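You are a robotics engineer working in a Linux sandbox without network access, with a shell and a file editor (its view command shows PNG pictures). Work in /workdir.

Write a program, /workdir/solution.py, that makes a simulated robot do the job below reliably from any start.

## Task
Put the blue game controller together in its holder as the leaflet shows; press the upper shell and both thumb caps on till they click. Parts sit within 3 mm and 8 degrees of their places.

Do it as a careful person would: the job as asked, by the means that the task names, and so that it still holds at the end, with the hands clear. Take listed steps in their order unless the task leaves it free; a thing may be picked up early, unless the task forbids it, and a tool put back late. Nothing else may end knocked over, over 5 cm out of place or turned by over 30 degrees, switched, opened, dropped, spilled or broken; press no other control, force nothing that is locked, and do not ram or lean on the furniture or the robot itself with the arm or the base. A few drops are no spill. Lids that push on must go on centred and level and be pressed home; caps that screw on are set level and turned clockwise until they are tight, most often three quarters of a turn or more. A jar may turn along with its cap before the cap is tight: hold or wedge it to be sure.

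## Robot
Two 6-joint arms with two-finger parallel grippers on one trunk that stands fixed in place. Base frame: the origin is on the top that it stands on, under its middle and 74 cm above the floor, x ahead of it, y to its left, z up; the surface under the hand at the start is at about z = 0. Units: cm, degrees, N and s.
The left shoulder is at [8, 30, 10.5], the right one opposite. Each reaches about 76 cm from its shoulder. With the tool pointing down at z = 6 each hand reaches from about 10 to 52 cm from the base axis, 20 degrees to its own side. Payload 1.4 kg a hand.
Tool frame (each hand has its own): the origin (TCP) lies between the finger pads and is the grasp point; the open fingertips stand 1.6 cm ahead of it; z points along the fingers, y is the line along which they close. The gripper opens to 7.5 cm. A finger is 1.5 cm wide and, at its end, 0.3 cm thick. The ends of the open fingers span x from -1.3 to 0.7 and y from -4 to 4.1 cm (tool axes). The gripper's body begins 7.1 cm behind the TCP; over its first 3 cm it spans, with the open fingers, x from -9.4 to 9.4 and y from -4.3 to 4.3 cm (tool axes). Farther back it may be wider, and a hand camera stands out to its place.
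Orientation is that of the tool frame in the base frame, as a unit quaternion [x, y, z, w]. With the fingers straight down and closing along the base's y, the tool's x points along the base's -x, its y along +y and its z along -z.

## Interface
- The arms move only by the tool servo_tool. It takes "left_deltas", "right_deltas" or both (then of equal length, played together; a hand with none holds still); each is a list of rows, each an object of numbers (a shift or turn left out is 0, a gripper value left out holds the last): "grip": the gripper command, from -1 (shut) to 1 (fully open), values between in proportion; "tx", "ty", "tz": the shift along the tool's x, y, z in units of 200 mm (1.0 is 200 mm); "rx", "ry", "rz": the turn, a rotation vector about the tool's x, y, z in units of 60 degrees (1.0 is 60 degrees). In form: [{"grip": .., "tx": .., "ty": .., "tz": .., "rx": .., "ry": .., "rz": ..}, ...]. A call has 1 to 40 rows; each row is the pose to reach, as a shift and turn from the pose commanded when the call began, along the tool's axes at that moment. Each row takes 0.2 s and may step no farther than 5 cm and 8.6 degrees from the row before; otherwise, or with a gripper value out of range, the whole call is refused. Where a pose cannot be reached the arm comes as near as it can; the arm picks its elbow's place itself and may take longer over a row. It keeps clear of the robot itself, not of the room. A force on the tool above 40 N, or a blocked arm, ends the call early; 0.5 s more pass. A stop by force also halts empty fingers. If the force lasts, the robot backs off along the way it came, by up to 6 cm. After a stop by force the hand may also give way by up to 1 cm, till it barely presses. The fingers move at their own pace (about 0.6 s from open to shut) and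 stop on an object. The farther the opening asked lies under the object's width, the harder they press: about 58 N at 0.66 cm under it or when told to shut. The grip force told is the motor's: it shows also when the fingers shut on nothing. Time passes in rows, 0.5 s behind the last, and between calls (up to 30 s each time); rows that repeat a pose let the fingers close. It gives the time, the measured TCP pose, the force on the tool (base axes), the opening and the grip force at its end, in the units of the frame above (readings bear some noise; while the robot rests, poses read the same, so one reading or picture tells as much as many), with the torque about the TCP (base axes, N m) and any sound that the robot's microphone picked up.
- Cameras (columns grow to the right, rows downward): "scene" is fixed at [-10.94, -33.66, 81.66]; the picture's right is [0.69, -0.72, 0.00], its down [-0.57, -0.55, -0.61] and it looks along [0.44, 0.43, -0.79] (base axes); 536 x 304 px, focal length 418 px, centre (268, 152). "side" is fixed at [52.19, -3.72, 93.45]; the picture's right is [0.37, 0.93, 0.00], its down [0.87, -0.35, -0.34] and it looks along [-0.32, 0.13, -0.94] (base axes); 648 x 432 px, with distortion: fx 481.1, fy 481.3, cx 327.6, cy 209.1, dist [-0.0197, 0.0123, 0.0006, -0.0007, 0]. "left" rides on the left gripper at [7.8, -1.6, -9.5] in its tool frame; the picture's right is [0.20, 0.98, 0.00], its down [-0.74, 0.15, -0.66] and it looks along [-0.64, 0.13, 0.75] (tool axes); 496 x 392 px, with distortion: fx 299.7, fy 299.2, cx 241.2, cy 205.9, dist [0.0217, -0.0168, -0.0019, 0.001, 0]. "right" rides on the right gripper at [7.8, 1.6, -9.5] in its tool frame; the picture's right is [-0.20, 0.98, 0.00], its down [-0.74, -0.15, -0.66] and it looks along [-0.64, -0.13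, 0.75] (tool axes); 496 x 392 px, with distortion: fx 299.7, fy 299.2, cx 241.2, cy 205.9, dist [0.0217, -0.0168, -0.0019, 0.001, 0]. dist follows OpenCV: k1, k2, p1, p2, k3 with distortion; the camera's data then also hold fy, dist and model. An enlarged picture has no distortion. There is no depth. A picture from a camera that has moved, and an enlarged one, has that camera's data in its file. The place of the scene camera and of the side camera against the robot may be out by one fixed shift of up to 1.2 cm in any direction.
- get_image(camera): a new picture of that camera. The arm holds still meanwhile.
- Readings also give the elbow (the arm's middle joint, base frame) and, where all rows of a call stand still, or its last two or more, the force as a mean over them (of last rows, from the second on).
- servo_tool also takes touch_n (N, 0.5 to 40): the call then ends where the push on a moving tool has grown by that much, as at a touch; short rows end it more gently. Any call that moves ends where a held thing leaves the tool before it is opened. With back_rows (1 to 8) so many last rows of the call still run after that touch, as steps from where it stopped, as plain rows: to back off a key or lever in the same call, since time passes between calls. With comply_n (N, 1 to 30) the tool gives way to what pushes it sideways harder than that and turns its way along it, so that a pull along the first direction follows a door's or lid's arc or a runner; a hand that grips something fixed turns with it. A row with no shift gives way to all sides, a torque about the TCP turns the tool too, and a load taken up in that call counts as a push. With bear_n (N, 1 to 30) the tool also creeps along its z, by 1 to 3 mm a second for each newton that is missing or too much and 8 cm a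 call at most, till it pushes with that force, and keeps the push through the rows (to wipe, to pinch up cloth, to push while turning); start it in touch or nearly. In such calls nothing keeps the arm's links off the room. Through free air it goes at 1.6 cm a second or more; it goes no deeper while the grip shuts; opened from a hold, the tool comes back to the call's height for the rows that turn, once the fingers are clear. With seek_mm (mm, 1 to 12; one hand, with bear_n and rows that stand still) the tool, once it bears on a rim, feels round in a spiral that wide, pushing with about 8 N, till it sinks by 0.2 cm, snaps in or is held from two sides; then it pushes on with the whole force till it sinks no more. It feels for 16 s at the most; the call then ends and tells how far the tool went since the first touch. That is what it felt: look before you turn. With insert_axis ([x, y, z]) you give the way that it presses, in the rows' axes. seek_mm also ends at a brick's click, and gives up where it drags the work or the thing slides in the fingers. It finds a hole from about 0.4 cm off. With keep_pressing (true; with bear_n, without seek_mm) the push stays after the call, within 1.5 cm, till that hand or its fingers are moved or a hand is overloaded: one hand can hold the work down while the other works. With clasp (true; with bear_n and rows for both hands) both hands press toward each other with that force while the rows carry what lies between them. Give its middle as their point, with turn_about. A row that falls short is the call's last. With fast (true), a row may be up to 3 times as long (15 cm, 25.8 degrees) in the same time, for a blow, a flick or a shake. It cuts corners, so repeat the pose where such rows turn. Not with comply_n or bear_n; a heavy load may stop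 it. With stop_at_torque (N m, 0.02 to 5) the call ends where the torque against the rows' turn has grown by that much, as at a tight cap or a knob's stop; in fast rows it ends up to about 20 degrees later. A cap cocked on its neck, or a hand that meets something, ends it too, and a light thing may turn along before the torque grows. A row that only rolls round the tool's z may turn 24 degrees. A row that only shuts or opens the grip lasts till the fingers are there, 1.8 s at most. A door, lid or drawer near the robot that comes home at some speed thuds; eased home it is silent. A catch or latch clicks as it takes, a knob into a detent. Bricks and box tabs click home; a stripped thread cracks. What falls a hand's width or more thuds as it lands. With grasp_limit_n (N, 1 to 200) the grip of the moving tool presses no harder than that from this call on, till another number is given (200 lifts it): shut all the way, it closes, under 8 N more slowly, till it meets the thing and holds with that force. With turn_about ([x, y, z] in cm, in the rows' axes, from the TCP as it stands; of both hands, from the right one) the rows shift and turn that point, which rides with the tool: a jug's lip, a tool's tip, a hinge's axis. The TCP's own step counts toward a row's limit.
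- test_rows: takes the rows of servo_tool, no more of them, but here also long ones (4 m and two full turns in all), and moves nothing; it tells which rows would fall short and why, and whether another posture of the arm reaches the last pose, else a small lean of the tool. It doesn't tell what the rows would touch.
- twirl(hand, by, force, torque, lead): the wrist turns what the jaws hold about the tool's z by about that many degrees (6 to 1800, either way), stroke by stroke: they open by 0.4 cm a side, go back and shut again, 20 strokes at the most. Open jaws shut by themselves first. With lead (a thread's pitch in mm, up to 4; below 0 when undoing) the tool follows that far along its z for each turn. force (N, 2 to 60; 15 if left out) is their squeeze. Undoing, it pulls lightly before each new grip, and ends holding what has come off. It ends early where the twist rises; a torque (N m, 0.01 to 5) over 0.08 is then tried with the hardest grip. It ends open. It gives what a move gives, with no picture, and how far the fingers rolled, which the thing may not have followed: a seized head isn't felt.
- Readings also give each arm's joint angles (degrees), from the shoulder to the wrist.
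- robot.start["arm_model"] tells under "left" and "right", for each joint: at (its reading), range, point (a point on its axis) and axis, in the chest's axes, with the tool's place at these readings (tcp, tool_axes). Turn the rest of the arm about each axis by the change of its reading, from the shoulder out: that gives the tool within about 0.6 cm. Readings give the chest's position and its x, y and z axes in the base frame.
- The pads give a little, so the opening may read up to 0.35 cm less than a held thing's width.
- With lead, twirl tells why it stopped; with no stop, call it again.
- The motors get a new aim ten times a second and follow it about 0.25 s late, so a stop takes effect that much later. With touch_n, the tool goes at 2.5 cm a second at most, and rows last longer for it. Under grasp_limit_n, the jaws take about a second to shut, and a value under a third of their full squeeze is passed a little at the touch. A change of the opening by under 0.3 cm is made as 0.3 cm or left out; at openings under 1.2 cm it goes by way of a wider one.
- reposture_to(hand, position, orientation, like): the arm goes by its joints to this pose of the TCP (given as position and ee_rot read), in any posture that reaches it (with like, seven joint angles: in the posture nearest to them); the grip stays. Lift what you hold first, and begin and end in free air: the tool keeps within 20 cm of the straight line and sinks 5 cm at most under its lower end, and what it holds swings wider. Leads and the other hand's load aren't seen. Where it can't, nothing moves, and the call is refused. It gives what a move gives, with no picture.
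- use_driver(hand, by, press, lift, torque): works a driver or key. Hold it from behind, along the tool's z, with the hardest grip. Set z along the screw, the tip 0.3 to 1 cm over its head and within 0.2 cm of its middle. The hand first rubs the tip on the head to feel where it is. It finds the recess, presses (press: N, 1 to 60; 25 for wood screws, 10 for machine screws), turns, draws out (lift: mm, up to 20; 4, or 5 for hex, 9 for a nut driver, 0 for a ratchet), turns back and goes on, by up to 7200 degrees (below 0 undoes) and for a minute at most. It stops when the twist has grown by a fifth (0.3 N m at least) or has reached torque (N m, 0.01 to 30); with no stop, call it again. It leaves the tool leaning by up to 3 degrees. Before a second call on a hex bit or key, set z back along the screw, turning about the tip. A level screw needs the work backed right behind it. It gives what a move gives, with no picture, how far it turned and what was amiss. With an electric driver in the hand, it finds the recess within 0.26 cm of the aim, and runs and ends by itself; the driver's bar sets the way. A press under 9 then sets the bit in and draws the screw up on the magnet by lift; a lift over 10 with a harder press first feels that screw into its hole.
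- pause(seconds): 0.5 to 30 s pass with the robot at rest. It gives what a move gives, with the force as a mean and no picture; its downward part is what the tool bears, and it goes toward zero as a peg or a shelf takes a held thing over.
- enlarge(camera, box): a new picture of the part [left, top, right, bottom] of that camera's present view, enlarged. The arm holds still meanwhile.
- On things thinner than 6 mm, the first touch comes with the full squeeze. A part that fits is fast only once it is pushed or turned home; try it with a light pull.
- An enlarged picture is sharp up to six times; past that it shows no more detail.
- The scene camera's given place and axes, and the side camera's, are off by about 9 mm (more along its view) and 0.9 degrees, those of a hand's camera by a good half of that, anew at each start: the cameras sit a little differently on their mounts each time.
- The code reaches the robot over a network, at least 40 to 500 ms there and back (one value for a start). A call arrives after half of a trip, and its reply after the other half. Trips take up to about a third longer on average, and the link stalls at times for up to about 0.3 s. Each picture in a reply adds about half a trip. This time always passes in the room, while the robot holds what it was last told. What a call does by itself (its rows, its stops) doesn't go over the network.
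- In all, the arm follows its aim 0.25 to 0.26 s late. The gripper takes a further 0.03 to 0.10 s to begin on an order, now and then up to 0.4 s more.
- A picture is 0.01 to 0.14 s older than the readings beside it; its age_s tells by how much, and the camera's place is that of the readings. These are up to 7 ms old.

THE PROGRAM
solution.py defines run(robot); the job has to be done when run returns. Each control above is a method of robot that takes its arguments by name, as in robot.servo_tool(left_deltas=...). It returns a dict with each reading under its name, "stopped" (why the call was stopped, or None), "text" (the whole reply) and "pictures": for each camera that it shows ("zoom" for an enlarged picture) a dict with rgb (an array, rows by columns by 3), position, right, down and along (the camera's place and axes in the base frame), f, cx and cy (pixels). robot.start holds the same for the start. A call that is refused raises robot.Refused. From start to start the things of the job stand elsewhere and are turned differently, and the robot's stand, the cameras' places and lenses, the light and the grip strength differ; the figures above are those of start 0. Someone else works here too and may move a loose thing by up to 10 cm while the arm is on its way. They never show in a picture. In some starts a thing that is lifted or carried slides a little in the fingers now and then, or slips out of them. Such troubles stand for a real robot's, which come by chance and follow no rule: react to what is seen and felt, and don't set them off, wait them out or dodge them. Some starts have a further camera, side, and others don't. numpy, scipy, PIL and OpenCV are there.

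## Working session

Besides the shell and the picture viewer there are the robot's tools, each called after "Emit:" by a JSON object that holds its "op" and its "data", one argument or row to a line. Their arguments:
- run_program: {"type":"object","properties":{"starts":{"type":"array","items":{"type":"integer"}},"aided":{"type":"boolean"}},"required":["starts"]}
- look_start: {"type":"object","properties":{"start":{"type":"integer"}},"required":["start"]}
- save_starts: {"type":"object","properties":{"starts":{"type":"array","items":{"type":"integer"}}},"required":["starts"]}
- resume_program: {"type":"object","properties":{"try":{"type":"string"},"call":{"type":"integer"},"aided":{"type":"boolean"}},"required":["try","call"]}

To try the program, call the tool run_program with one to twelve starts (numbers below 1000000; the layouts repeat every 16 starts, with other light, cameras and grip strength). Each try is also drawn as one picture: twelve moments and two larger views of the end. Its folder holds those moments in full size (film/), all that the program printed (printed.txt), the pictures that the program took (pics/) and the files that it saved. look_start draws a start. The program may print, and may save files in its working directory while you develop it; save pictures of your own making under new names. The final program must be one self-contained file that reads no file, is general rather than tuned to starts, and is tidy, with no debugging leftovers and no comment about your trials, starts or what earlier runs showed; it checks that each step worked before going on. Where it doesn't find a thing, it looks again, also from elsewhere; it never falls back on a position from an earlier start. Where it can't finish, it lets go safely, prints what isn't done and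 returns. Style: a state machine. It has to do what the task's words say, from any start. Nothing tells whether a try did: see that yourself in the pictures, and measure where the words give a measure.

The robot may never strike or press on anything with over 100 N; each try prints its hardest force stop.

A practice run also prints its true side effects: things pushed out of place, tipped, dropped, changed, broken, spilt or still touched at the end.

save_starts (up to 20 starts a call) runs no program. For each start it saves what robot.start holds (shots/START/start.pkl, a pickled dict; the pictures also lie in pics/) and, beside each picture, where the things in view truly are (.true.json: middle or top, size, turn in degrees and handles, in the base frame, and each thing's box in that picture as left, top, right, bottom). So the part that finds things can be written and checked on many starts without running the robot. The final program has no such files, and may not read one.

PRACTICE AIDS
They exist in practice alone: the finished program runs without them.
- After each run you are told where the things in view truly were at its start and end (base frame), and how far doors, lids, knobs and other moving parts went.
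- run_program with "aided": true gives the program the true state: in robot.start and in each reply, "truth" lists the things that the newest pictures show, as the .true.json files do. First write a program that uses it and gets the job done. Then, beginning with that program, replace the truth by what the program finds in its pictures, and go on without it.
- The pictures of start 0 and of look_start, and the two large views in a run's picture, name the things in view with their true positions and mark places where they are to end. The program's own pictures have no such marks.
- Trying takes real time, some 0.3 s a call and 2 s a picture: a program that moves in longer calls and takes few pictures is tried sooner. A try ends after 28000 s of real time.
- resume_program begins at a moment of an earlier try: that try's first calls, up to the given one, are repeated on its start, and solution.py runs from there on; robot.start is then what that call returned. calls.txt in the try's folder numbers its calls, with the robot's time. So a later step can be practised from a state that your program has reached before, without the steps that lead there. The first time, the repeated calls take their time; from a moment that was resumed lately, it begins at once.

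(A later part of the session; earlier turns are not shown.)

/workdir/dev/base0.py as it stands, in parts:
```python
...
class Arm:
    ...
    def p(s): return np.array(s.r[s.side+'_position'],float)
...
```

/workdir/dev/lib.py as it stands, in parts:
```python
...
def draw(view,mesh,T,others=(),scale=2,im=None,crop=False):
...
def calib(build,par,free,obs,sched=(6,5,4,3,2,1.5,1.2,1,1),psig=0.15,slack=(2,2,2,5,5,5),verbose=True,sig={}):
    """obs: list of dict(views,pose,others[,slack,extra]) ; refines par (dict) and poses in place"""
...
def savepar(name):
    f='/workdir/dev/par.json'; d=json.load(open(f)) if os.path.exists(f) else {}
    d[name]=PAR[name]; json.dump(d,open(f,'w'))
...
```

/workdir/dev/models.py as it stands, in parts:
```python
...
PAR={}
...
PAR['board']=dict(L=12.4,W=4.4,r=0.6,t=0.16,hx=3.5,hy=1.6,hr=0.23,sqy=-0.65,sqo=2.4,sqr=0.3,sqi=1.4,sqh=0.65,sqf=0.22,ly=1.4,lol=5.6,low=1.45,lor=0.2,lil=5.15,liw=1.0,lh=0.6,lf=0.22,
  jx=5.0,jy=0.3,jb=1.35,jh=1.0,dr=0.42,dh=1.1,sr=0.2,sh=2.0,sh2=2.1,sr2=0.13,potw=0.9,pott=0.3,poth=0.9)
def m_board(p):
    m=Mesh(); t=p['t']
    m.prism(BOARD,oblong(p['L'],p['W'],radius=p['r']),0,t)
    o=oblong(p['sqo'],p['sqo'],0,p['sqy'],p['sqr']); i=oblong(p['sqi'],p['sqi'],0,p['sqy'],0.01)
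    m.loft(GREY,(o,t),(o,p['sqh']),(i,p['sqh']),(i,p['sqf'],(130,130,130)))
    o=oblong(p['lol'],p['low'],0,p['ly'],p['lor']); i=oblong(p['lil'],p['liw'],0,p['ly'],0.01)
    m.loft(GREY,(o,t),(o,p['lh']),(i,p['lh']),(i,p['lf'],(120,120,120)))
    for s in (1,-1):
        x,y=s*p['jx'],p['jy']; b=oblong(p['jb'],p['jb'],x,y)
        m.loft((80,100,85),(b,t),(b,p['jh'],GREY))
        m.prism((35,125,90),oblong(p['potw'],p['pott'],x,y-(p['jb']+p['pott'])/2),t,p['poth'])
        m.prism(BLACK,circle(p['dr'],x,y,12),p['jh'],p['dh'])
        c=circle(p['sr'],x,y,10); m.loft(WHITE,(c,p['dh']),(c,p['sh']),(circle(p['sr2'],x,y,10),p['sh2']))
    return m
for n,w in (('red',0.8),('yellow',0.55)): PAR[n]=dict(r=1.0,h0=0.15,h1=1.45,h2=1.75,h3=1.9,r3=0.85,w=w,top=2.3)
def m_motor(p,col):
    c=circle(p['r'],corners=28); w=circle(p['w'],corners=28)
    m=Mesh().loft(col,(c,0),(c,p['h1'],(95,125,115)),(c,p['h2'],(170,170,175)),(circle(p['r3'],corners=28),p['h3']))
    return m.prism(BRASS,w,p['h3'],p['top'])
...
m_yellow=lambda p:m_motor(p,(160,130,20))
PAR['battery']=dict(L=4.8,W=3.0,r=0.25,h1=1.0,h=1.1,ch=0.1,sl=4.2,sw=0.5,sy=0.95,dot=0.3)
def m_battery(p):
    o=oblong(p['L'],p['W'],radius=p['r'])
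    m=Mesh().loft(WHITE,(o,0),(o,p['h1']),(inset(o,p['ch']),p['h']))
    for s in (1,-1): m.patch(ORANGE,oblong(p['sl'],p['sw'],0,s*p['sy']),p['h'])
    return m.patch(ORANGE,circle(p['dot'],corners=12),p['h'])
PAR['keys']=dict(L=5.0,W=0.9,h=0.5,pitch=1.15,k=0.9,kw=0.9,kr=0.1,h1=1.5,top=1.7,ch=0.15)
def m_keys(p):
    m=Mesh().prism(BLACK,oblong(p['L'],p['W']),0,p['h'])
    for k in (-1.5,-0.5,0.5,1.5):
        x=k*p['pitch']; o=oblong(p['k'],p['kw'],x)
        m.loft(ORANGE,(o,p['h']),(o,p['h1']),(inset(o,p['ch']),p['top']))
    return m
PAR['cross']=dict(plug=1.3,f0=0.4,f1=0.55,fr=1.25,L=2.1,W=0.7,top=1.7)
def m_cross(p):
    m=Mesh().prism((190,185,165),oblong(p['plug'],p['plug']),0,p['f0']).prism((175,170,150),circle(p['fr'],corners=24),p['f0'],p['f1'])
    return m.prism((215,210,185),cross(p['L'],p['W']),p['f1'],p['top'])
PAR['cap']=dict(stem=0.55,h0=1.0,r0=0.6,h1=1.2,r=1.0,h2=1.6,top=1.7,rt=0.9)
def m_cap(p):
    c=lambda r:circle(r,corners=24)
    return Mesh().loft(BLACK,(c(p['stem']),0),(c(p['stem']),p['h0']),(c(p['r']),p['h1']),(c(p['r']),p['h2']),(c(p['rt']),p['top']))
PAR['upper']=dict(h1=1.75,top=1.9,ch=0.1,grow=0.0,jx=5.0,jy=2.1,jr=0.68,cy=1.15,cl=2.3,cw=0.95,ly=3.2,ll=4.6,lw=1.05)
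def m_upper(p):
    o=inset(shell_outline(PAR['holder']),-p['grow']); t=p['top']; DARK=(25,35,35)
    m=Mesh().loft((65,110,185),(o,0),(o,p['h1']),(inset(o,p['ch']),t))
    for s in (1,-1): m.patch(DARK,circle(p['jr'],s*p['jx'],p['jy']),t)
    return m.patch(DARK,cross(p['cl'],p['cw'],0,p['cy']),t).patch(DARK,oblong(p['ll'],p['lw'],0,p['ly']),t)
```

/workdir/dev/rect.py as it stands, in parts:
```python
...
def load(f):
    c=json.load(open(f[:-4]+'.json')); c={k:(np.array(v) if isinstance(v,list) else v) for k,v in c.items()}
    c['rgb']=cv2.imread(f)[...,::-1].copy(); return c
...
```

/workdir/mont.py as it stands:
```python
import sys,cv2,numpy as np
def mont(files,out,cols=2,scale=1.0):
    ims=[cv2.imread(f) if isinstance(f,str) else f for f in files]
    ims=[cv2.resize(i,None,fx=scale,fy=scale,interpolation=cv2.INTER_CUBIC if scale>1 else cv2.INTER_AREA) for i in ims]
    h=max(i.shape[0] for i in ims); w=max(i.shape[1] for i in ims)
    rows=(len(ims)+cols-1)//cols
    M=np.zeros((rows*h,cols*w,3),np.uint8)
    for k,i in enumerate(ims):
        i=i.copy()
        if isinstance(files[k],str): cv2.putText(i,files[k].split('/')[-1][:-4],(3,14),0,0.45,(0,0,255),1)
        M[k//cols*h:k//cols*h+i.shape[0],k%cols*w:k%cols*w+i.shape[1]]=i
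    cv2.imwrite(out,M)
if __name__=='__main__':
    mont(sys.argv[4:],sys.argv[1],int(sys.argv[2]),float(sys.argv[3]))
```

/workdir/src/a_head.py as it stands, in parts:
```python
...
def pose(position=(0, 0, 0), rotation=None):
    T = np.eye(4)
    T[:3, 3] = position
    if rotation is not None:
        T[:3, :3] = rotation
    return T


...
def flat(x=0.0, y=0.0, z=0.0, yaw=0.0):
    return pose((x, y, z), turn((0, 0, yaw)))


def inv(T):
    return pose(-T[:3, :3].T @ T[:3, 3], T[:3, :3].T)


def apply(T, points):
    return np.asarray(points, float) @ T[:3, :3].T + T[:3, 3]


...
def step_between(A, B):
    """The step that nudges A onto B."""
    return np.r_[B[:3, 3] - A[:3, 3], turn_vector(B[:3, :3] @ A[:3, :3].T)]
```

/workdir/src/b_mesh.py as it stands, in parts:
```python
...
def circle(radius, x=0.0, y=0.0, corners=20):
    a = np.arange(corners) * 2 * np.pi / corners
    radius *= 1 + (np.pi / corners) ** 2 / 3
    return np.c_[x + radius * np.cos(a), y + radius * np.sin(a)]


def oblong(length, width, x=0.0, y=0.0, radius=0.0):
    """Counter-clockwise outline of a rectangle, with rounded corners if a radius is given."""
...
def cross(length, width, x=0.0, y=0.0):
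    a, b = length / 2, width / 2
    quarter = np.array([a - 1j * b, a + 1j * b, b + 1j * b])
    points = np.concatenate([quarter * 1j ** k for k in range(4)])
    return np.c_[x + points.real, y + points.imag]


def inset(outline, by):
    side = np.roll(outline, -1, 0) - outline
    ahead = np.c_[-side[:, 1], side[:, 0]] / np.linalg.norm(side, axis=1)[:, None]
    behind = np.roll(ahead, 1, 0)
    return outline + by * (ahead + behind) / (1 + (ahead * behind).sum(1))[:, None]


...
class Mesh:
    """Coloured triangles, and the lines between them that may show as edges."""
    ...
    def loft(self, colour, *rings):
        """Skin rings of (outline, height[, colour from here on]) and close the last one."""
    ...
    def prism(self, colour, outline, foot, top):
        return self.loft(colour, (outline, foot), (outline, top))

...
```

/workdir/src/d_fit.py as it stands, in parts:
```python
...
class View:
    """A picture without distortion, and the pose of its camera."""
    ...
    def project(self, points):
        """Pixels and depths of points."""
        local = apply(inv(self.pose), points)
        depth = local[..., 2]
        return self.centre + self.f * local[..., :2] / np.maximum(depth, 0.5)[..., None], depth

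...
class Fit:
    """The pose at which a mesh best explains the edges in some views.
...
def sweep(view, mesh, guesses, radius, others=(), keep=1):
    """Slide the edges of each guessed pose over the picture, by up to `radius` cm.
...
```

Emit:
{"op": "run_program", "data": {
  "starts": [13,14,6],
  "aided": true
}}

```text
start 13: the program ran to its end; ended at 99 s after 106 calls; force stops 0; side effects: none; picture: runs/006_start13/film.png
truly, at the start (base frame, cm): red rumble motor middle [28.4, 47.9, 1.2], turned 146.0 degrees; yellow rumble motor middle [16.1, 45.5, 1.2], turned 161.0 degrees; battery pack middle [16.8, 38.8, 0.6], turned -160.0 degrees; controller board middle [33.9, 35.9, 1.1], turned -171.0 degrees; cross key middle [27.1, 14.1, 0.9], turned 20.0 degrees; orange key row middle [24.8, 24.4, 0.9], turned 169.0 degrees; upper controller shell middle [30.1, -0.5, 1.0], turned -117.0 degrees; thumb cap middle [16.7, 17.0, 0.9], turned -53.0 degrees; thumb cap middle [26.2, 19.6, 0.9], turned -64.0 degrees; keypad board middle [47.0, -25.0, 2.4], turned -90.0 degrees; lower controller shell middle [36.8, 22.0, 1.7], turned -90.0 degrees; key switch middle [33.2, -25.5, 0.8], turned -90.0 degrees; long board rest middle [47.0, -25.0, 0.7], turned -90.0 degrees; keypad case middle [36.2, -40.0, 1.0], turned -90.0 degrees; key switch middle [32.8, -20.5, 0.8], turned -90.0 degrees; small board rest middle [46.5, 41.0, 0.7], turned -90.0 degrees
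truly, at the end (base frame, cm): red rumble motor middle [28.4, 47.9, 1.2], turned 146.0 degrees; yellow rumble motor middle [16.1, 45.5, 1.2], turned 161.0 degrees; battery pack middle [16.8, 38.8, 0.6], turned -160.0 degrees; controller board middle [33.9, 35.9, 1.1], turned -171.0 degrees; cross key middle [27.1, 14.1, 0.9], turned 20.0 degrees; orange key row middle [24.8, 24.4, 0.9], turned 169.0 degrees; upper controller shell middle [30.1, -0.5, 1.0], turned -117.0 degrees; thumb cap middle [16.7, 17.0, 0.9], turned -53.0 degrees; thumb cap middle [26.2, 19.6, 0.9], turned -64.0 degrees; keypad board middle [47.0, -25.0, 2.4], turned -90.0 degrees; key switch middle [33.2, -25.5, 0.8], turned -90.0 degrees; long board rest middle [47.0, -25.0, 0.7], turned -90.0 degrees; keypad case middle [36.2, -40.0, 1.0], turned -90.0 degrees; key switch middle [32.8, -20.5, 0.8], turned -90.0 degrees; key switch middle [27.0, -15.5, 0.8], turned -90.0 degrees; key switch middle [33.2, -15.5, 0.8], turned -90.0 degrees
controll 12 0 0; controll 12 -20 1; controll 52 -30 2; controll -28 -30 3; controll -68 0 4; controll 92 0 5; thumb ca -27 0 6; thumb ca 13 -30 7; thumb ca -67 -30 8; thumb ca -107 0 9; thumb ca 53 0 10; thumb ca -27 18 11; cross ke -37 0 12; cross ke -37 -20 13; cross ke 3 -30 14; cross ke -77 -30 15; cross ke -117 0 16; cross ke 43 0 17; upper co -52 0 18; upper co -52 -20 19; upper co -52 -38 20; upper co -12 -30 21; upper co -92 -30 22; upper co -132 0 23; upper co 28 0 24;

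start 14: the program ran to its end; ended at 207 s after 172 calls; force stops 0; side effects: none; picture: runs/006_start14/film.png
truly, at the start (base frame, cm): red rumble motor middle [23.6, 7.5, 1.2], turned 67.0 degrees; yellow rumble motor middle [28.5, 33.9, 1.2], turned -85.0 degrees; battery pack middle [17.2, 17.7, 0.6], turned -85.0 degrees; controller board middle [37.7, 30.8, 1.1], turned -180.0 degrees; cross key middle [14.5, 1.6, 0.9], turned -145.0 degrees; orange key row middle [45.6, 7.5, 0.9], turned 1.0 degrees; upper controller shell middle [38.6, -7.8, 1.0], turned 89.0 degrees; thumb cap middle [29.3, -4.7, 0.9], turned 112.0 degrees; thumb cap middle [23.9, 0.6, 0.9], turned -120.0 degrees; keypad board middle [47.0, -30.0, 2.4], turned -90.0 degrees; key switch middle [33.2, -30.5, 0.8], turned -90.0 degrees; long board rest middle [47.0, -30.0, 0.7], turned -90.0 degrees; key switch middle [32.8, -25.5, 0.8], turned -90.0 degrees; small board rest middle [46.5, 36.0, 0.7], turned -90.0 degrees; key switch middle [33.2, -20.5, 0.8], turned -90.0 degrees; lower controller shell middle [36.8, 17.0, 1.7], turned -90.0 degrees
truly, at the end (base frame, cm): red rumble motor middle [23.6, 7.5, 1.2], turned 67.0 degrees; yellow rumble motor middle [28.5, 33.9, 1.2], turned -85.0 degrees; battery pack middle [17.2, 17.7, 0.6], turned -85.0 degrees; controller board middle [37.7, 30.8, 1.1], turned -180.0 degrees; cross key middle [14.5, 1.6, 0.9], turned -145.0 degrees; orange key row middle [45.6, 7.5, 0.9], turned 1.0 degrees; upper controller shell middle [38.6, -7.8, 1.0], turned 89.0 degrees; thumb cap middle [29.3, -4.7, 0.9], turned 112.0 degrees; thumb cap middle [23.9, 0.6, 0.9], turned -120.0 degrees; keypad board middle [47.0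, -30.0, 2.4], turned -90.0 degrees; key switch middle [33.2, -30.5, 0.8], turned -90.0 degrees; long board rest middle [47.0, -30.0, 0.7], turned -90.0 degrees; key switch middle [32.8, -25.5, 0.8], turned -90.0 degrees; key switch middle [33.2, -20.5, 0.8], turned -90.0 degrees; key switch middle [27.0, -30.5, 0.8], turned -90.0 degrees; key switch middle [27.4, -25.5, 0.8], turned -90.0 degrees
controll 1 0 0; controll 1 -20 1; controll 41 -30 2; controll -39 -30 3; controll -79 0 4; controll 81 0 5; thumb ca -56 0 6; thumb ca -56 -20 7; thumb ca -56 -38 8; thumb ca -16 -30 9; thumb ca -96 -30 10; thumb ca -136 0 11; thumb ca 24 0 12; thumb ca -59 0 13; thumb ca -59 -20 14; thumb ca -59 -38 15; thumb ca -19 -30 16; thumb ca -99 -30 17; thumb ca -139 0 18; thumb ca 21 0 19; cross ke -73 0 20; cross ke -73 -20 21; cross ke -33 -30 22; cross ke -113 -30 23; cross ke -153 0 24; cross ke 7 0 25; red rumb -52 0 26; red rumb -52 -20 27; red rumb -12 -30 28; red rumb -92 -30 29; red rumb -132 0 30; red rumb 28 0 31; yellow r 10 0 32; yellow r 50 -30 33; yellow r -30 -30 34; yellow r -70 0 35; yellow r 90 0 36; yellow r 10 18 37;

start 6: the program ran to its end; ended at 112 s after 100 calls; force stops 0; side effects: none; picture: runs/006_start6/film.png
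truly, at the start (base frame, cm): red rumble motor middle [42.4, -2.8, 1.2], turned 23.0 degrees; yellow rumble motor middle [18.1, 19.4, 1.2], turned 71.0 degrees; battery pack middle [36.7, 25.6, 0.6], turned 65.0 degrees; controller board middle [21.2, 9.1, 1.1], turned 73.0 degrees; cross key middle [13.9, 7.4, 0.9], turned 14.0 degrees; orange key row middle [29.2, -12.9, 0.9], turned 34.0 degrees; upper controller shell middle [40.5, -13.9, 1.0], turned -94.0 degrees; thumb cap middle [27.0, -2.1, 0.9], turned 95.0 degrees; thumb cap middle [49.0, 16.3, 0.9], turned -34.0 degrees; small board rest middle [46.5, 31.0, 0.7], turned -90.0 degrees; key switch middle [32.8, -30.5, 0.8], turned -90.0 degrees; key switch middle [33.2, -25.5, 0.8], turned -90.0 degrees; keypad board middle [47.0, -35.0, 2.4], turned -90.0 degrees; key switch middle [33.2, -35.5, 0.8], turned -90.0 degrees; long board rest middle [47.0, -35.0, 0.7], turned -90.0 degrees; key switch middle [27.4, -30.5, 0.8], turned -90.0 degrees
truly, at the end (base frame, cm): red rumble motor middle [42.4, -2.8, 1.2], turned 23.0 degrees; yellow rumble motor middle [18.1, 19.4, 1.2], turned 71.0 degrees; battery pack middle [36.7, 25.6, 0.6], turned 65.0 degrees; controller board middle [21.2, 9.1, 1.1], turned 73.0 degrees; cross key middle [13.9, 7.4, 0.9], turned 14.0 degrees; orange key row middle [29.2, -12.9, 0.9], turned 34.0 degrees; upper controller shell middle [40.5, -13.9, 1.0], turned -94.0 degrees; thumb cap middle [27.0, -2.1, 0.9], turned 95.0 degrees; thumb cap middle [49.0, 16.3, 0.9], turned -34.0 degrees; small board rest middle [46.5, 31.0, 0.7], turned -90.0 degrees; key switch middle [32.8, -30.5, 0.8], turned -90.0 degrees; keypad board middle [47.0, -35.0, 2.4], turned -90.0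 degrees; key switch middle [33.2, -25.5, 0.8], turned -90.0 degrees; key switch middle [33.2, -35.5, 0.8], turned -90.0 degrees; long board rest middle [47.0, -35.0, 0.7], turned -90.0 degrees; lower controller shell middle [36.8, 12.0, 1.7], turned -90.0 degrees
controll -54 0 0; controll -94 -30 1; controll -134 0 2; controll 26 0 3; thumb ca -57 0 4; thumb ca -57 -20 5; thumb ca -57 -38 6; thumb ca -17 -30 7; thumb ca -97 -30 8; thumb ca -137 0 9; thumb ca 23 0 10; cross ke -71 0 11; cross ke -111 -30 12; cross ke -151 0 13; cross ke 9 0 14; battery  -8 0 15; battery  -8 -20 16; battery  -8 -38 17; battery  32 -30 18; battery  -48 -30 19; battery  -88 0 20; battery  72 0 21;
```

```bash
cd /workdir
python3 - <<'E'
import pickle,cv2,numpy as np
from mont import mont
L={s:pickle.load(open(f'runs/006_start{s}/log.pkl','rb')) for s in (13,14,6)}
ims=[]
for s,i in ((14,15),(14,23),(14,28),(14,33),(6,17),(13,2),(13,20),(13,1)):
    im=L[s][i]['zoom']['rgb'][...,::-1]; ims.append((255*(im/255.)**0.7).astype('u1'))
mont(ims,'/tmp/m.png',4,0.9)
E
```

```text
(no output)
```

View /tmp/m.png

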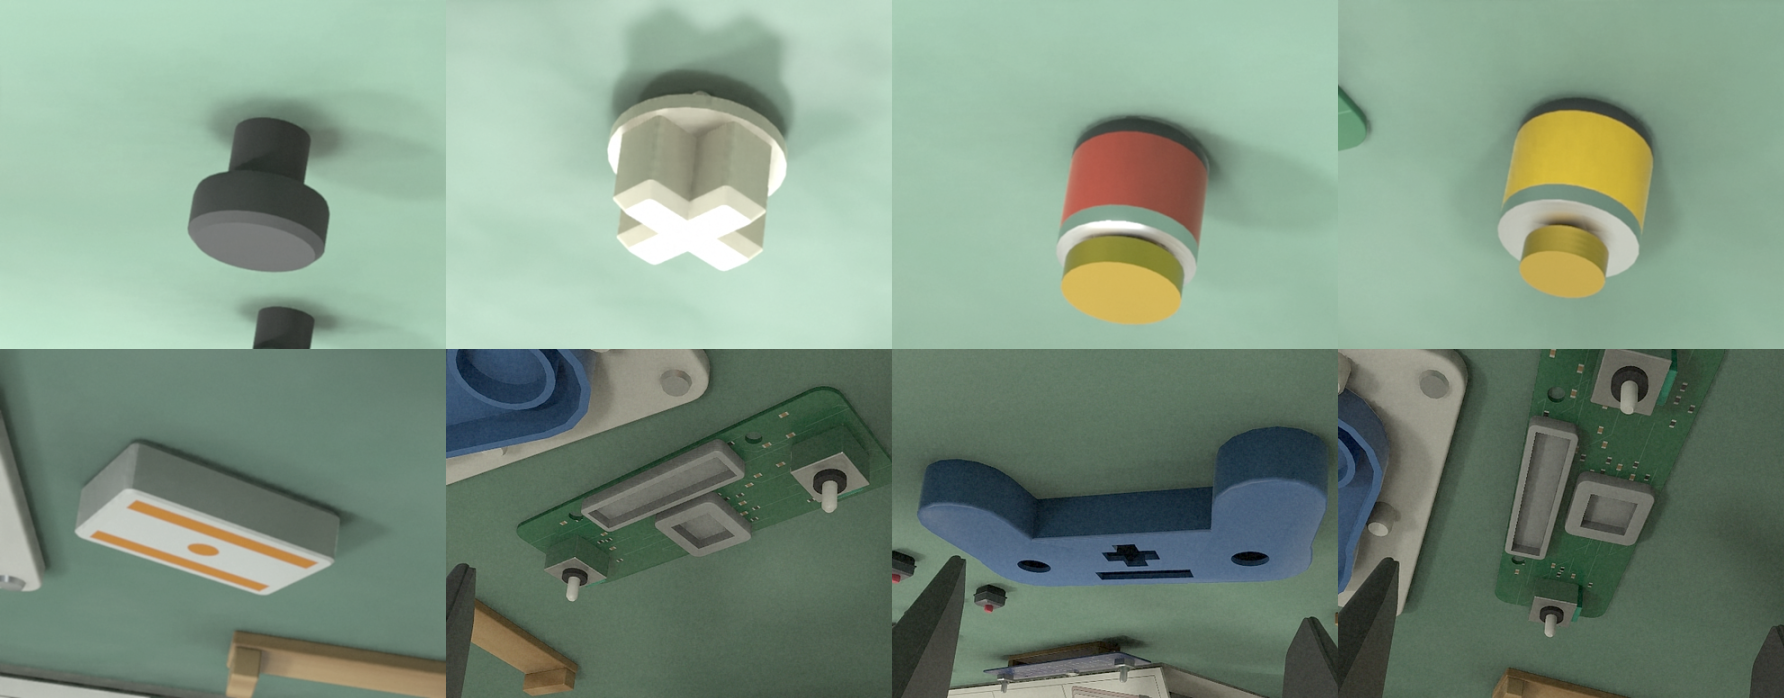

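```bash
cd /workdir; python3 - <<'E'
s=open('dev/models.py').read()
s=s.replace("dict(r=1.0,h0=0.15,h1=1.45,h2=1.75,h3=1.9,r3=0.85,w=w,top=2.3)","dict(r=0.99,h0=0.2,h1=1.45,h2=1.75,h3=1.85,w=w,top=2.3)").replace("(('red',0.8),('yellow',0.55))","(('red',0.82),('yellow',0.57))")
s=s.replace("""m=Mesh().loft(col,(c,0),(c,p['h1'],(95,125,115)),(c,p['h2'],(170,170,175)),(circle(p['r3'],corners=28),p['h3']))""","""m=Mesh().loft((60,70,70),(c,0),(c,p['h0'],col),(c,p['h1'],(115,150,135)),(c,p['h2'],(170,170,175)))""")
s=s.replace("dict(stem=0.55,h0=1.0,r0=0.6,h1=1.2,r=1.0,h2=1.6,top=1.7,rt=0.9)","dict(stem=0.55,h1=1.0,r=1.0,h2=1.6,top=1.7,rt=0.9)")
s=s.replace("(c(p['stem']),p['h0']),(c(p['r']),p['h1'])","(c(p['stem']),p['h1']),(c(p['r']),p['h1'])")
s=s.replace("dict(L=4.8,W=3.0,r=0.25,h1=1.0,h=1.1,ch=0.1,sl=4.2,sw=0.5,sy=0.95,dot=0.3)","dict(L=4.8,W=3.0,r=0.2,h=1.1,sl=4.2,sw=0.5,sy=0.95,dot=0.3)").replace("(o,0),(o,p['h1']),(inset(o,p['ch']),p['h']))","(o,0),(o,p['h']))")
s=s.replace("dict(plug=1.3,f0=0.4,f1=0.55,fr=1.25,L=2.1,W=0.7,top=1.7)","dict(plug=1.3,f0=0.35,f1=0.55,fr=1.25,L=2.1,W=0.7,top=1.7)")
s=s.replace("PAR['upper']=dict(h1=1.75,top=1.9,ch=0.1,","PAR['upper']=dict(h1=1.65,top=1.75,ch=0.1,")
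open('dev/models.py','w').write(s)
E
cat > dev/t3.py <<'E'
exec(open('/workdir/dev/lib.py').read())
TR={t['name']:t for t in json.load(open('shots/0/pics/000_side.true.json'))['things']}
N={'board':'controller board','red':'red rumble motor','yellow':'yellow rumble motor','battery':'battery pack','keys':'orange key row','cross':'cross key','cap':'thumb cap','upper':'upper controller shell'}
FIX={'board':['L','t','hx','hy','hr'],'red':['r','top'],'yellow':['r','top'],'battery':['L'],'keys':['L'],'cross':['top','fr','plug'],'cap':['r','top'],'upper':['grow']}
logs={r:pickle.load(open(f'runs/{r}/log.pkl','rb')) for r in ('004_start0','006_start13','006_start14','006_start6')}
ims=[]; OBS={}
for n in sys.argv[1:]:
    full=N[n]; build=globals()['m_'+n]; P=PAR[n]; m=build(P); obs=[]
    for r,log in logs.items():
      for i,l in enumerate(log):
        if l['name']!=full: continue
        t=l.get('truth',TR[full])
        if n=='cap' and 'truth' not in l: t=dict(centre=[30.4,24.6] if np.hypot(*(np.array(l['read']['left_position'][:2])-(30.4,24.6)))<5 else [39.9,20.4],yaw=0)
        v=View(l['zoom']); T0=flat(*t['centre'][:2],0,t['yaw'])
        s,T=sweep(v,m,[T0@flat(yaw=a) for a in (-3,0,3)],2.0)[0]
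        sl=[1,1,1,3,3,3 if n not in('red','yellow','cap') else 0.01]
        F=Fit([v],m,T,sl,reach=12)
        F=Fit([v],m,F.pose,sl,reach=5)
        if F.score<0.3: print('drop',r,i,round(F.score,2)); continue
        obs.append(dict(views=[v],pose=F.pose,prior=T0,slack=sl,r=r,i=i))
    print(n,len(obs))
    calib(build,P,[k for k in P if k not in FIX[n]],obs,sched=(5,4,4,3,3,2,1.5,1.2,1,1),verbose=False)
    m=build(P); savepar(n)
    sc=[Fit(o['views'],m,o['pose'],o['slack'],reach=2).score for o in obs]; print(np.array(sc))
    for r in logs:
        d=np.array([step_between(o['prior'],o['pose']) for o in obs if o['r']==r])
        if len(d): print('  ',r,len(d),d.mean(0),d.std(0))
    pickle.dump(obs,open(f'dev/obs_{n}.pkl','wb'))
    for o in (obs[0],obs[len(obs)//2+1]): ims.append(draw(o['views'][0],m,o['pose'],scale=1))
mont(ims,'/tmp/m.png',4,0.9)
E
python3 dev/t3.py board red yellow battery keys cross cap upper
```

```text
drop 006_start14 1 0.28
board 19

W=4.403, r=0.573, sqy=-0.800, sqo=2.395, sqr=0.295, sqi=1.477, sqh=0.581, sqf=0.256, ly=1.448, lol=5.493, low=1.394, lor=0.196, lil=5.075, liw=0.979, lh=0.584, lf=0.252, jx=4.998, jy=-0.002, jb=1.581, jh=1.067, dr=0.442, dh=1.289, sr=0.209, sh=1.947, sh2=2.092, sr2=0.121, potw=1.376?, pott=-0.000, poth=1.066
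[0.73 0.72 0.77 0.67 0.78 0.78 0.78 0.75 0.73 0.8  0.68 0.72 0.69 0.68 0.73 0.71 0.68 0.65 0.68]
   004_start0 4 [-0.07 -0.19 -0.16  0.31  3.43  0.31] [0.31 0.42 0.18 0.3  0.38 0.36]
   006_start13 6 [-0.4   0.46  0.25  0.33  0.59  2.21] [0.17 0.27 0.14 0.56 0.74 0.15]
   006_start14 5 [-0.35  0.06  0.38  1.6   1.71 -2.62] [0.16 0.14 0.23 0.47 0.24 0.26]
   006_start6 4 [-0.23 -0.3  -0.16 -0.44  3.12 -1.95] [0.62 1.02 0.4  0.74 0.7  0.1 ]
red 9

h0=0.229, h1=1.472, h2=1.735, h3=1.885, w=0.839
[0.68 0.7  0.67 0.69 0.58 0.54 0.5  0.6  0.71]
   004_start0 3 [0.12 0.27 0.1  1.38 1.37 0.  ] [0.37 0.33 0.09 0.86 0.41 0.  ]
   006_start14 6 [ 0.33  0.3   0.61  0.61 -0.66 -0.  ] [0.2  0.12 0.27 1.08 1.04 0.  ]
yellow 10

h0=0.225, h1=1.476, h2=1.730, h3=1.883, w=0.595
[0.61 0.58 0.6  0.56 0.59 0.49 0.48 0.48 0.59 0.56]
   004_start0 4 [ 0.87  0.66  0.21  1.52 -0.04 -0.  ] [0.28 0.26 0.09 0.71 0.21 0.  ]
   006_start14 6 [-0.33  0.16  0.48  2.27  0.99 -0.  ] [0.14 0.22 0.35 1.04 0.82 0.  ]
battery 10

W=3.017, r=0.185, h=0.994, sl=4.206, sw=0.497, sy=1.003, dot=0.329
[0.76 0.77 0.76 0.69 0.69 0.69 0.6  0.71 0.7  0.54]
   004_start0 3 [0.4  0.5  0.14 1.76 1.43 0.01] [0.48 0.34 0.09 0.15 0.1  0.13]
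   006_start6 7 [ 0.63 -0.3  -0.34  0.49  1.73 -2.12] [0.53 0.9  0.28 2.17 1.69 0.59]
keys 4

W=0.801, h=0.619, pitch=1.153, k=0.888, kw=0.785, kr=0.100?, h1=1.552, top=1.782, ch=0.089
[0.52 0.54 0.44 0.5 ]
   004_start0 4 [0.78 0.6  0.13 2.69 0.59 0.47] [0.37 0.31 0.19 0.9  0.33 0.21]
drop 006_start13 13 0.29
drop 006_start13 14 0.26
drop 006_start6 12 0.23
cross 14

f0=0.393, f1=0.515, L=2.142, W=0.784
[0.57 0.56 0.39 0.35 0.56 0.5  0.42 0.38 0.35 0.49 0.46 0.51 0.38 0.5 ]
   004_start0 1 [ 0.6  -0.14 -0.71  1.55 -2.48  1.37] [0. 0. 0. 0. 0. 0.]
   006_start13 4 [ 0.01  0.56  0.38  3.63 -0.82  2.12] [0.3  0.33 0.15 3.8  2.19 0.26]
   006_start14 6 [ 0.5   0.36  0.88 -0.63 -1.15 -2.79] [0.16 0.2  0.17 1.48 1.87 0.3 ]
   006_start6 3 [-0.02  0.39 -0.33  3.24  0.45 -2.62] [0.74 0.58 0.29 4.56 1.91 0.47]
cap 30

stem=0.563, h1=1.108, h2=1.698, rt=1.002
[0.8  0.82 0.76 0.8  0.82 0.84 0.83 0.85 0.8  0.77 0.81 0.77 0.77 0.81 0.78 0.78 0.76 0.8  0.78 0.79 0.79 0.78 0.78 0.75 0.79 0.78 0.77 0.81 0.75 0.79]
   004_start0 3 [ 0.22  0.19 -0.6   1.23  1.84 -0.  ] [0.41 0.59 0.08 0.6  0.37 0.  ]
   006_start13 6 [ 0.09  0.51 -0.11 -0.2  -0.88  0.  ] [0.24 0.11 0.11 1.07 0.65 0.  ]
   006_start14 14 [ 0.58  0.09  0.15  0.33 -0.96 -0.  ] [0.22 0.23 0.18 0.91 1.14 0.  ]
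   006_start6 7 [ 0.59 -0.37 -0.72 -0.48  1.81 -0.  ] [0.91 1.04 0.28 1.3  1.3  0.  ]
upper 11

h1=1.595?, top=1.831, ch=0.001, jx=5.004, jy=1.862, jr=0.772, cy=1.073, cl=2.368, cw=0.967, ly=3.302, ll=4.522, lw=0.943
[0.76 0.73 0.74 0.74 0.72 0.72 0.72 0.76 0.73 0.68 0.61]
   004_start0 4 [ 0.24  0.5  -0.58  1.63  0.43  1.47] [0.26 0.43 0.15 0.17 0.35 0.15]
   006_start13 7 [-0.01  0.49  0.48 -0.94  0.19  2.03] [0.29 0.14 0.15 0.59 0.79 0.17]
```

```bash
cd /workdir; cat > dev/ov.py <<'E'
exec(open('/workdir/dev/lib.py').read())
ims=[]
for a in sys.argv[1:]:
    n,i=a.split(':'); o=pickle.load(open(f'dev/obs_{n}.pkl','rb'))[int(i)]; m=globals()['m_'+n](PAR[n]); v=o['views'][0]
    px=v.project(apply(o['pose'],m.points))[0]; lo=np.maximum(px.min(0)-10,0); hi=np.minimum(px.max(0)+10,(v.width,v.height)); s=440/(hi-lo).max()
    v.rgb=255*(v.rgb/255)**0.8
    im=draw(v,m,o['pose'],scale=s); ims.append(im[int(lo[1]*s):int(hi[1]*s),int(lo[0]*s):int(hi[0]*s)])
mont(ims,'/tmp/m.png',4,1)
E
python3 dev/ov.py cross:0 cross:2 cross:8 cross:6 keys:1 keys:2 cap:0 red:1
```

```text
(no output)
```

View /tmp/m.png

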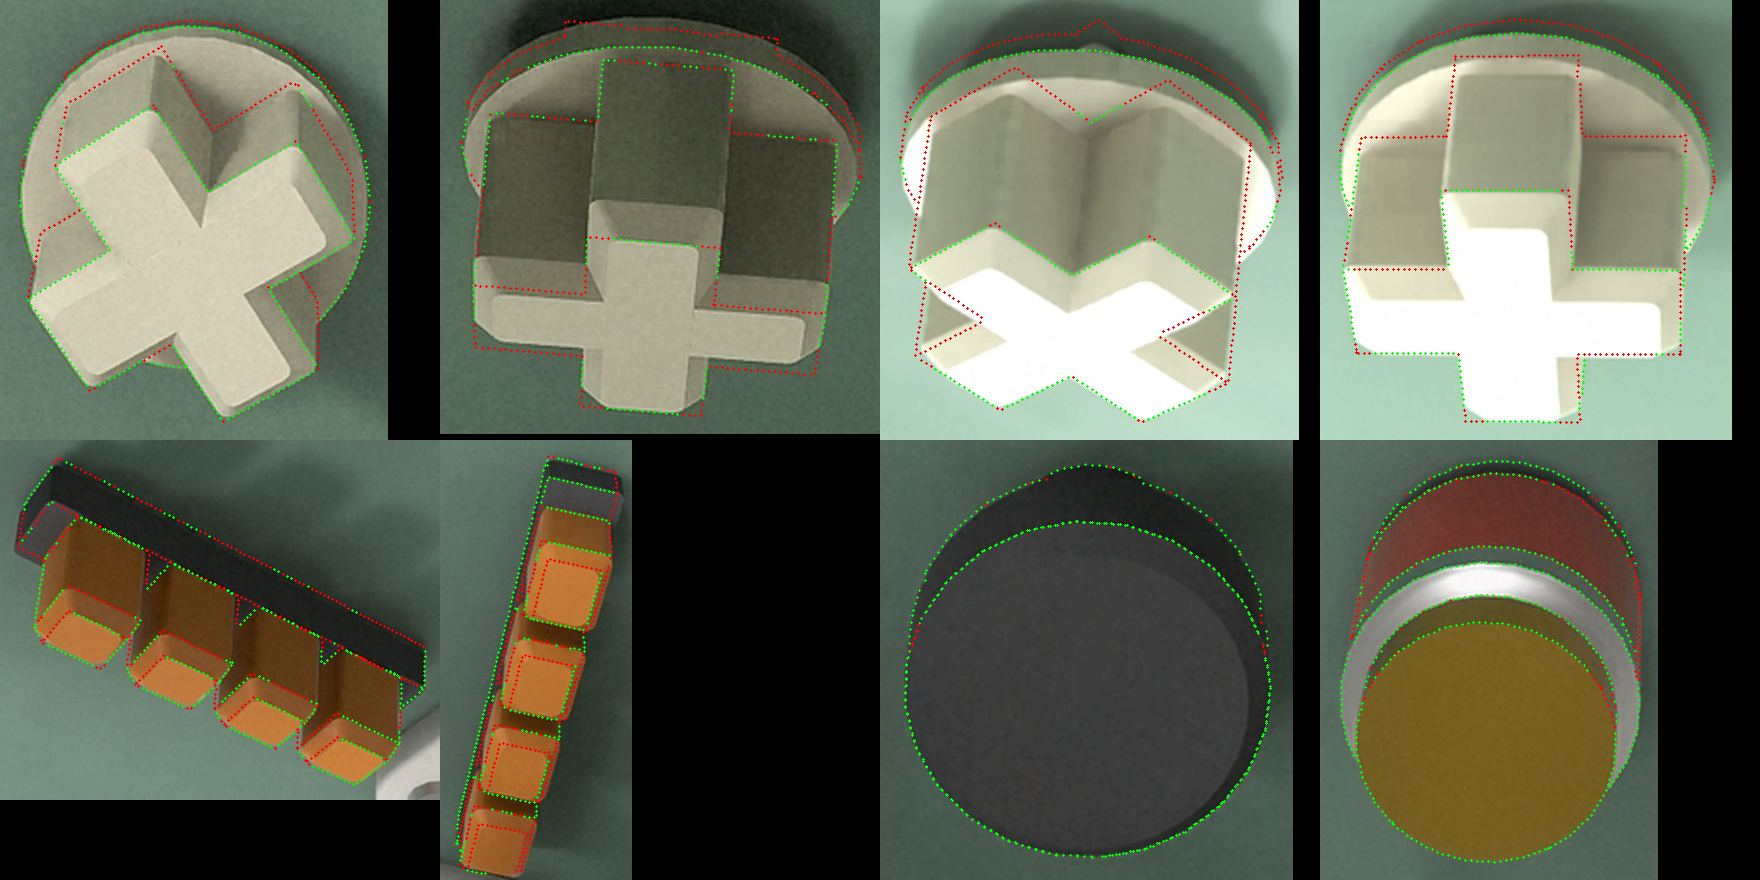

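```bash
cd /workdir; python3 - <<'E'
import json
s=open('dev/models.py').read()
s=s.replace("""    return m.prism((215,210,185),cross(p['L'],p['W']),p['f1'],p['top'])""","""    o=cross(p['L'],p['W'])
    return m.loft((190,185,165),(o,p['f1']),(o,p['h1'],(205,200,180)),(inset(o,p['ch']),p['top'],(230,225,200)))""")
s=s.replace("dict(plug=1.3,f0=0.35,f1=0.55,fr=1.25,L=2.1,W=0.7,top=1.7)","dict(plug=1.3,f0=0.4,f1=0.6,fr=1.25,L=2.1,W=0.75,top=1.7,h1=1.5,ch=0.12)")
s=s.replace("prism((175,170,150),circle(p['fr']","prism((195,190,170),circle(p['fr']")
s=s.replace("(c(p['r']),p['h2']),(c(p['rt']),p['top']))","(c(p['r']),p['h2'],(48,48,50)),(c(p['rt']),p['top'],(58,58,60)))")
s=s.replace("dict(stem=0.55,h1=1.0,r=1.0,h2=1.6,top=1.7,rt=0.9)","dict(stem=0.56,h1=1.0,r=1.0,h2=1.58,top=1.7,rt=0.88)")
s=s.replace("m.loft(ORANGE,(o,p['h']),(o,p['h1']),(inset(o,p['ch']),p['top']))","m.loft((180,95,30),(o,p['h']),(o,p['h1'],(205,108,35)),(inset(o,p['ch']),p['top'],(235,128,45)))")
s=s.replace("dict(L=5.0,W=0.9,h=0.5,pitch=1.15,k=0.9,kw=0.9,kr=0.1,h1=1.5,top=1.7,ch=0.15)","dict(L=5.0,W=0.9,h=0.55,pitch=1.15,k=0.88,kw=0.8,h1=1.5,top=1.7,ch=0.12)")
s=s.replace("m=Mesh().prism(BLACK,oblong(p['L'],p['W']),0,p['h'])","b=oblong(p['L'],p['W']); m=Mesh().loft(BLACK,(b,0),(b,p['h'],(60,58,60)))")
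s=s.replace("m=Mesh().loft((65,110,185),(o,0),(o,p['h1']),(inset(o,p['ch']),t))","m=Mesh().prism((65,110,185),o,0,t)").replace("dict(h1=1.65,top=1.75,ch=0.1,","dict(top=1.8,")
s=s.replace("""        m.prism((35,125,90),oblong(p['potw'],p['pott'],x,y-(p['jb']+p['pott'])/2),t,p['poth'])
""","").replace(",potw=0.9,pott=0.3,poth=0.9","")
s+='''
PAR['finger']=dict(x0=0.7,x1=0.7,x2=0.7,x3=0.7,b0=-0.5,b1=-2.6,b2=-5.5,b3=-9.2,t0=0.3,t1=0.75,t2=1.6,t3=2.3,ztip=1.6,z1=-0.8,z2=-3.0,z3=-4.9,i0=0.0,i3=0.0)
def m_finger(p,width,m=None):
    m=m or Mesh()
    for s in (1,-1):
        rings=[]
        for k,z in ((3,-7.5),(3,p['z3']),(2,p['z2']),(1,p['z1']),(0,p['ztip'])):
            i=p['i0']+(p['i3']-p['i0'])*(1.6-z)/6.5
            t=p[f't{k}']; x=p['x0']+(p['x3']-p['x0'])*(1.6-z)/6.5
            rings.append((oblong(x-p[f'b{k}'],t-i,(x+p[f'b{k}'])/2,s*(width/2+(t+i)/2)),z))
        m.loft(BLACK,*rings)
    return m
'''
open('dev/models.py','w').write(s)
d=json.load(open('dev/par.json'))
for k in ('cross','cap','keys'): d.pop(k)
for k in ('potw','pott','poth'): d['board'].pop(k)
for k in ('h1','ch'): d['upper'].pop(k)
json.dump(d,open('dev/par.json','w'))
E
python3 dev/t3.py cross cap keys upper
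cat > dev/t4.py <<'E'
exec(open('/workdir/dev/lib.py').read())
log=pickle.load(open('runs/005_start15/log.pkl','rb'))
ims=[]
for i in (3,5,8,23):
    l=log[i]; s=l['side']; r=l['read']; tool=pose(r[s+'_position'],Rotation.from_quat(r[s+'_ee_rot']).as_matrix())
    print(r[s+'_width'],inv(tool)@View(l['pic']).pose if i in(3,23) else '')
    v=View(l['pic']); m=m_finger(PAR['finger'],r[s+'_width'])
    F=Fit([v],m,sweep(v,m,[tool],1)[0][1],[.5,.5,.5,.5,.5,.5],reach=10); print(F.score,step_between(tool,F.pose))
    v.rgb=255*(v.rgb/255)**0.6
    ims.append(draw(v,m,F.pose,scale=1.7)[200:])
mont(ims,'/tmp/m.png',2,1)
E
python3 dev/t4.py
```

```text
cross 17

f0=0.302, f1=0.509, L=2.200, W=0.804, h1=1.512, ch=0.126
[0.57 0.56 0.57 0.6  0.68 0.55 0.63 0.54 0.53 0.5  0.56 0.53 0.46 0.51 0.57 0.54 0.54]
   004_start0 1 [ 0.68 -0.14 -0.83  1.51 -0.42  1.48] [0. 0. 0. 0. 0. 0.]
   006_start13 6 [ 0.01  0.45  0.36 -0.2   0.5   2.01] [0.24 0.17 0.15 0.65 0.68 0.16]
   006_start14 6 [ 0.54  0.21  0.83  0.79 -0.16 -2.57] [0.16 0.11 0.22 0.36 0.85 0.38]
   006_start6 4 [-0.18 -0.01 -0.05  0.35  3.02 -2.41] [0.75 0.84 0.32 0.75 0.35 0.12]
cap 30

stem=0.581, h1=1.023, h2=1.574, rt=0.879
[0.71 0.73 0.66 0.69 0.68 0.73 0.71 0.75 0.72 0.63 0.69 0.67 0.68 0.73 0.68 0.69 0.61 0.69 0.66 0.65 0.75 0.67 0.67 0.58 0.68 0.65 0.72 0.71 0.63 0.62]
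   004_start0 3 [ 0.19  0.19 -0.41  1.25  2.35 -0.  ] [0.39 0.55 0.09 0.26 0.28 0.  ]
   006_start13 6 [-0.07  0.5   0.11 -0.16  0.44 -0.  ] [0.12 0.14 0.09 0.91 0.45 0.  ]
   006_start14 14 [ 0.47  0.22  0.38  1.37 -0.03  0.  ] [0.11 0.15 0.17 0.44 0.36 0.  ]
   006_start6 7 [ 0.47 -0.24 -0.48  0.5   2.82 -0.  ] [0.8  0.92 0.29 0.91 0.66 0.  ]
keys 4

W=0.854, h=0.642, pitch=1.153, k=0.903, kw=0.820, h1=1.583, top=1.791, ch=0.110
[0.5  0.51 0.48 0.5 ]
   004_start0 4 [0.77 0.57 0.13 2.13 0.78 0.47] [0.36 0.32 0.17 0.32 0.42 0.19]
upper 11

top=1.832, jx=5.005, jy=1.861, jr=0.772, cy=1.072, cl=2.368, cw=0.967, ly=3.295, ll=4.521, lw=0.927
[0.76 0.72 0.72 0.74 0.72 0.71 0.71 0.76 0.73 0.68 0.61]
   004_start0 4 [ 0.24  0.5  -0.59  1.63  0.46  1.47] [0.27 0.43 0.15 0.17 0.36 0.15]
   006_start13 7 [-0.01  0.49  0.48 -0.93  0.21  2.03] [0.29 0.14 0.15 0.6  0.79 0.17]
7.5 [[ 0.2  -0.74 -0.64  7.79]
 [ 0.98  0.15  0.13 -1.6 ]
 [-0.   -0.66  0.75 -9.58]
 [ 0.    0.    0.    1.  ]]
0.5181648327033468 [ 0.06  0.56  0.11  0.12 -0.39  0.87]
3.81 
0.4638833785219058 [ 0.05  0.57  0.17  0.13 -0.63  1.3 ]
0.0 
0.5059675291969103 [ 0.05  0.62  0.48  0.59 -1.06  0.73]
7.5 [[-0.2  -0.74 -0.64  7.83]
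 [ 0.98 -0.15 -0.13  1.63]
 [-0.   -0.66  0.75 -9.56]
 [ 0.    0.    0.    1.  ]]
0.3012313197904373 [-0.2   0.3   0.77  1.37  0.1  -1.23]
```

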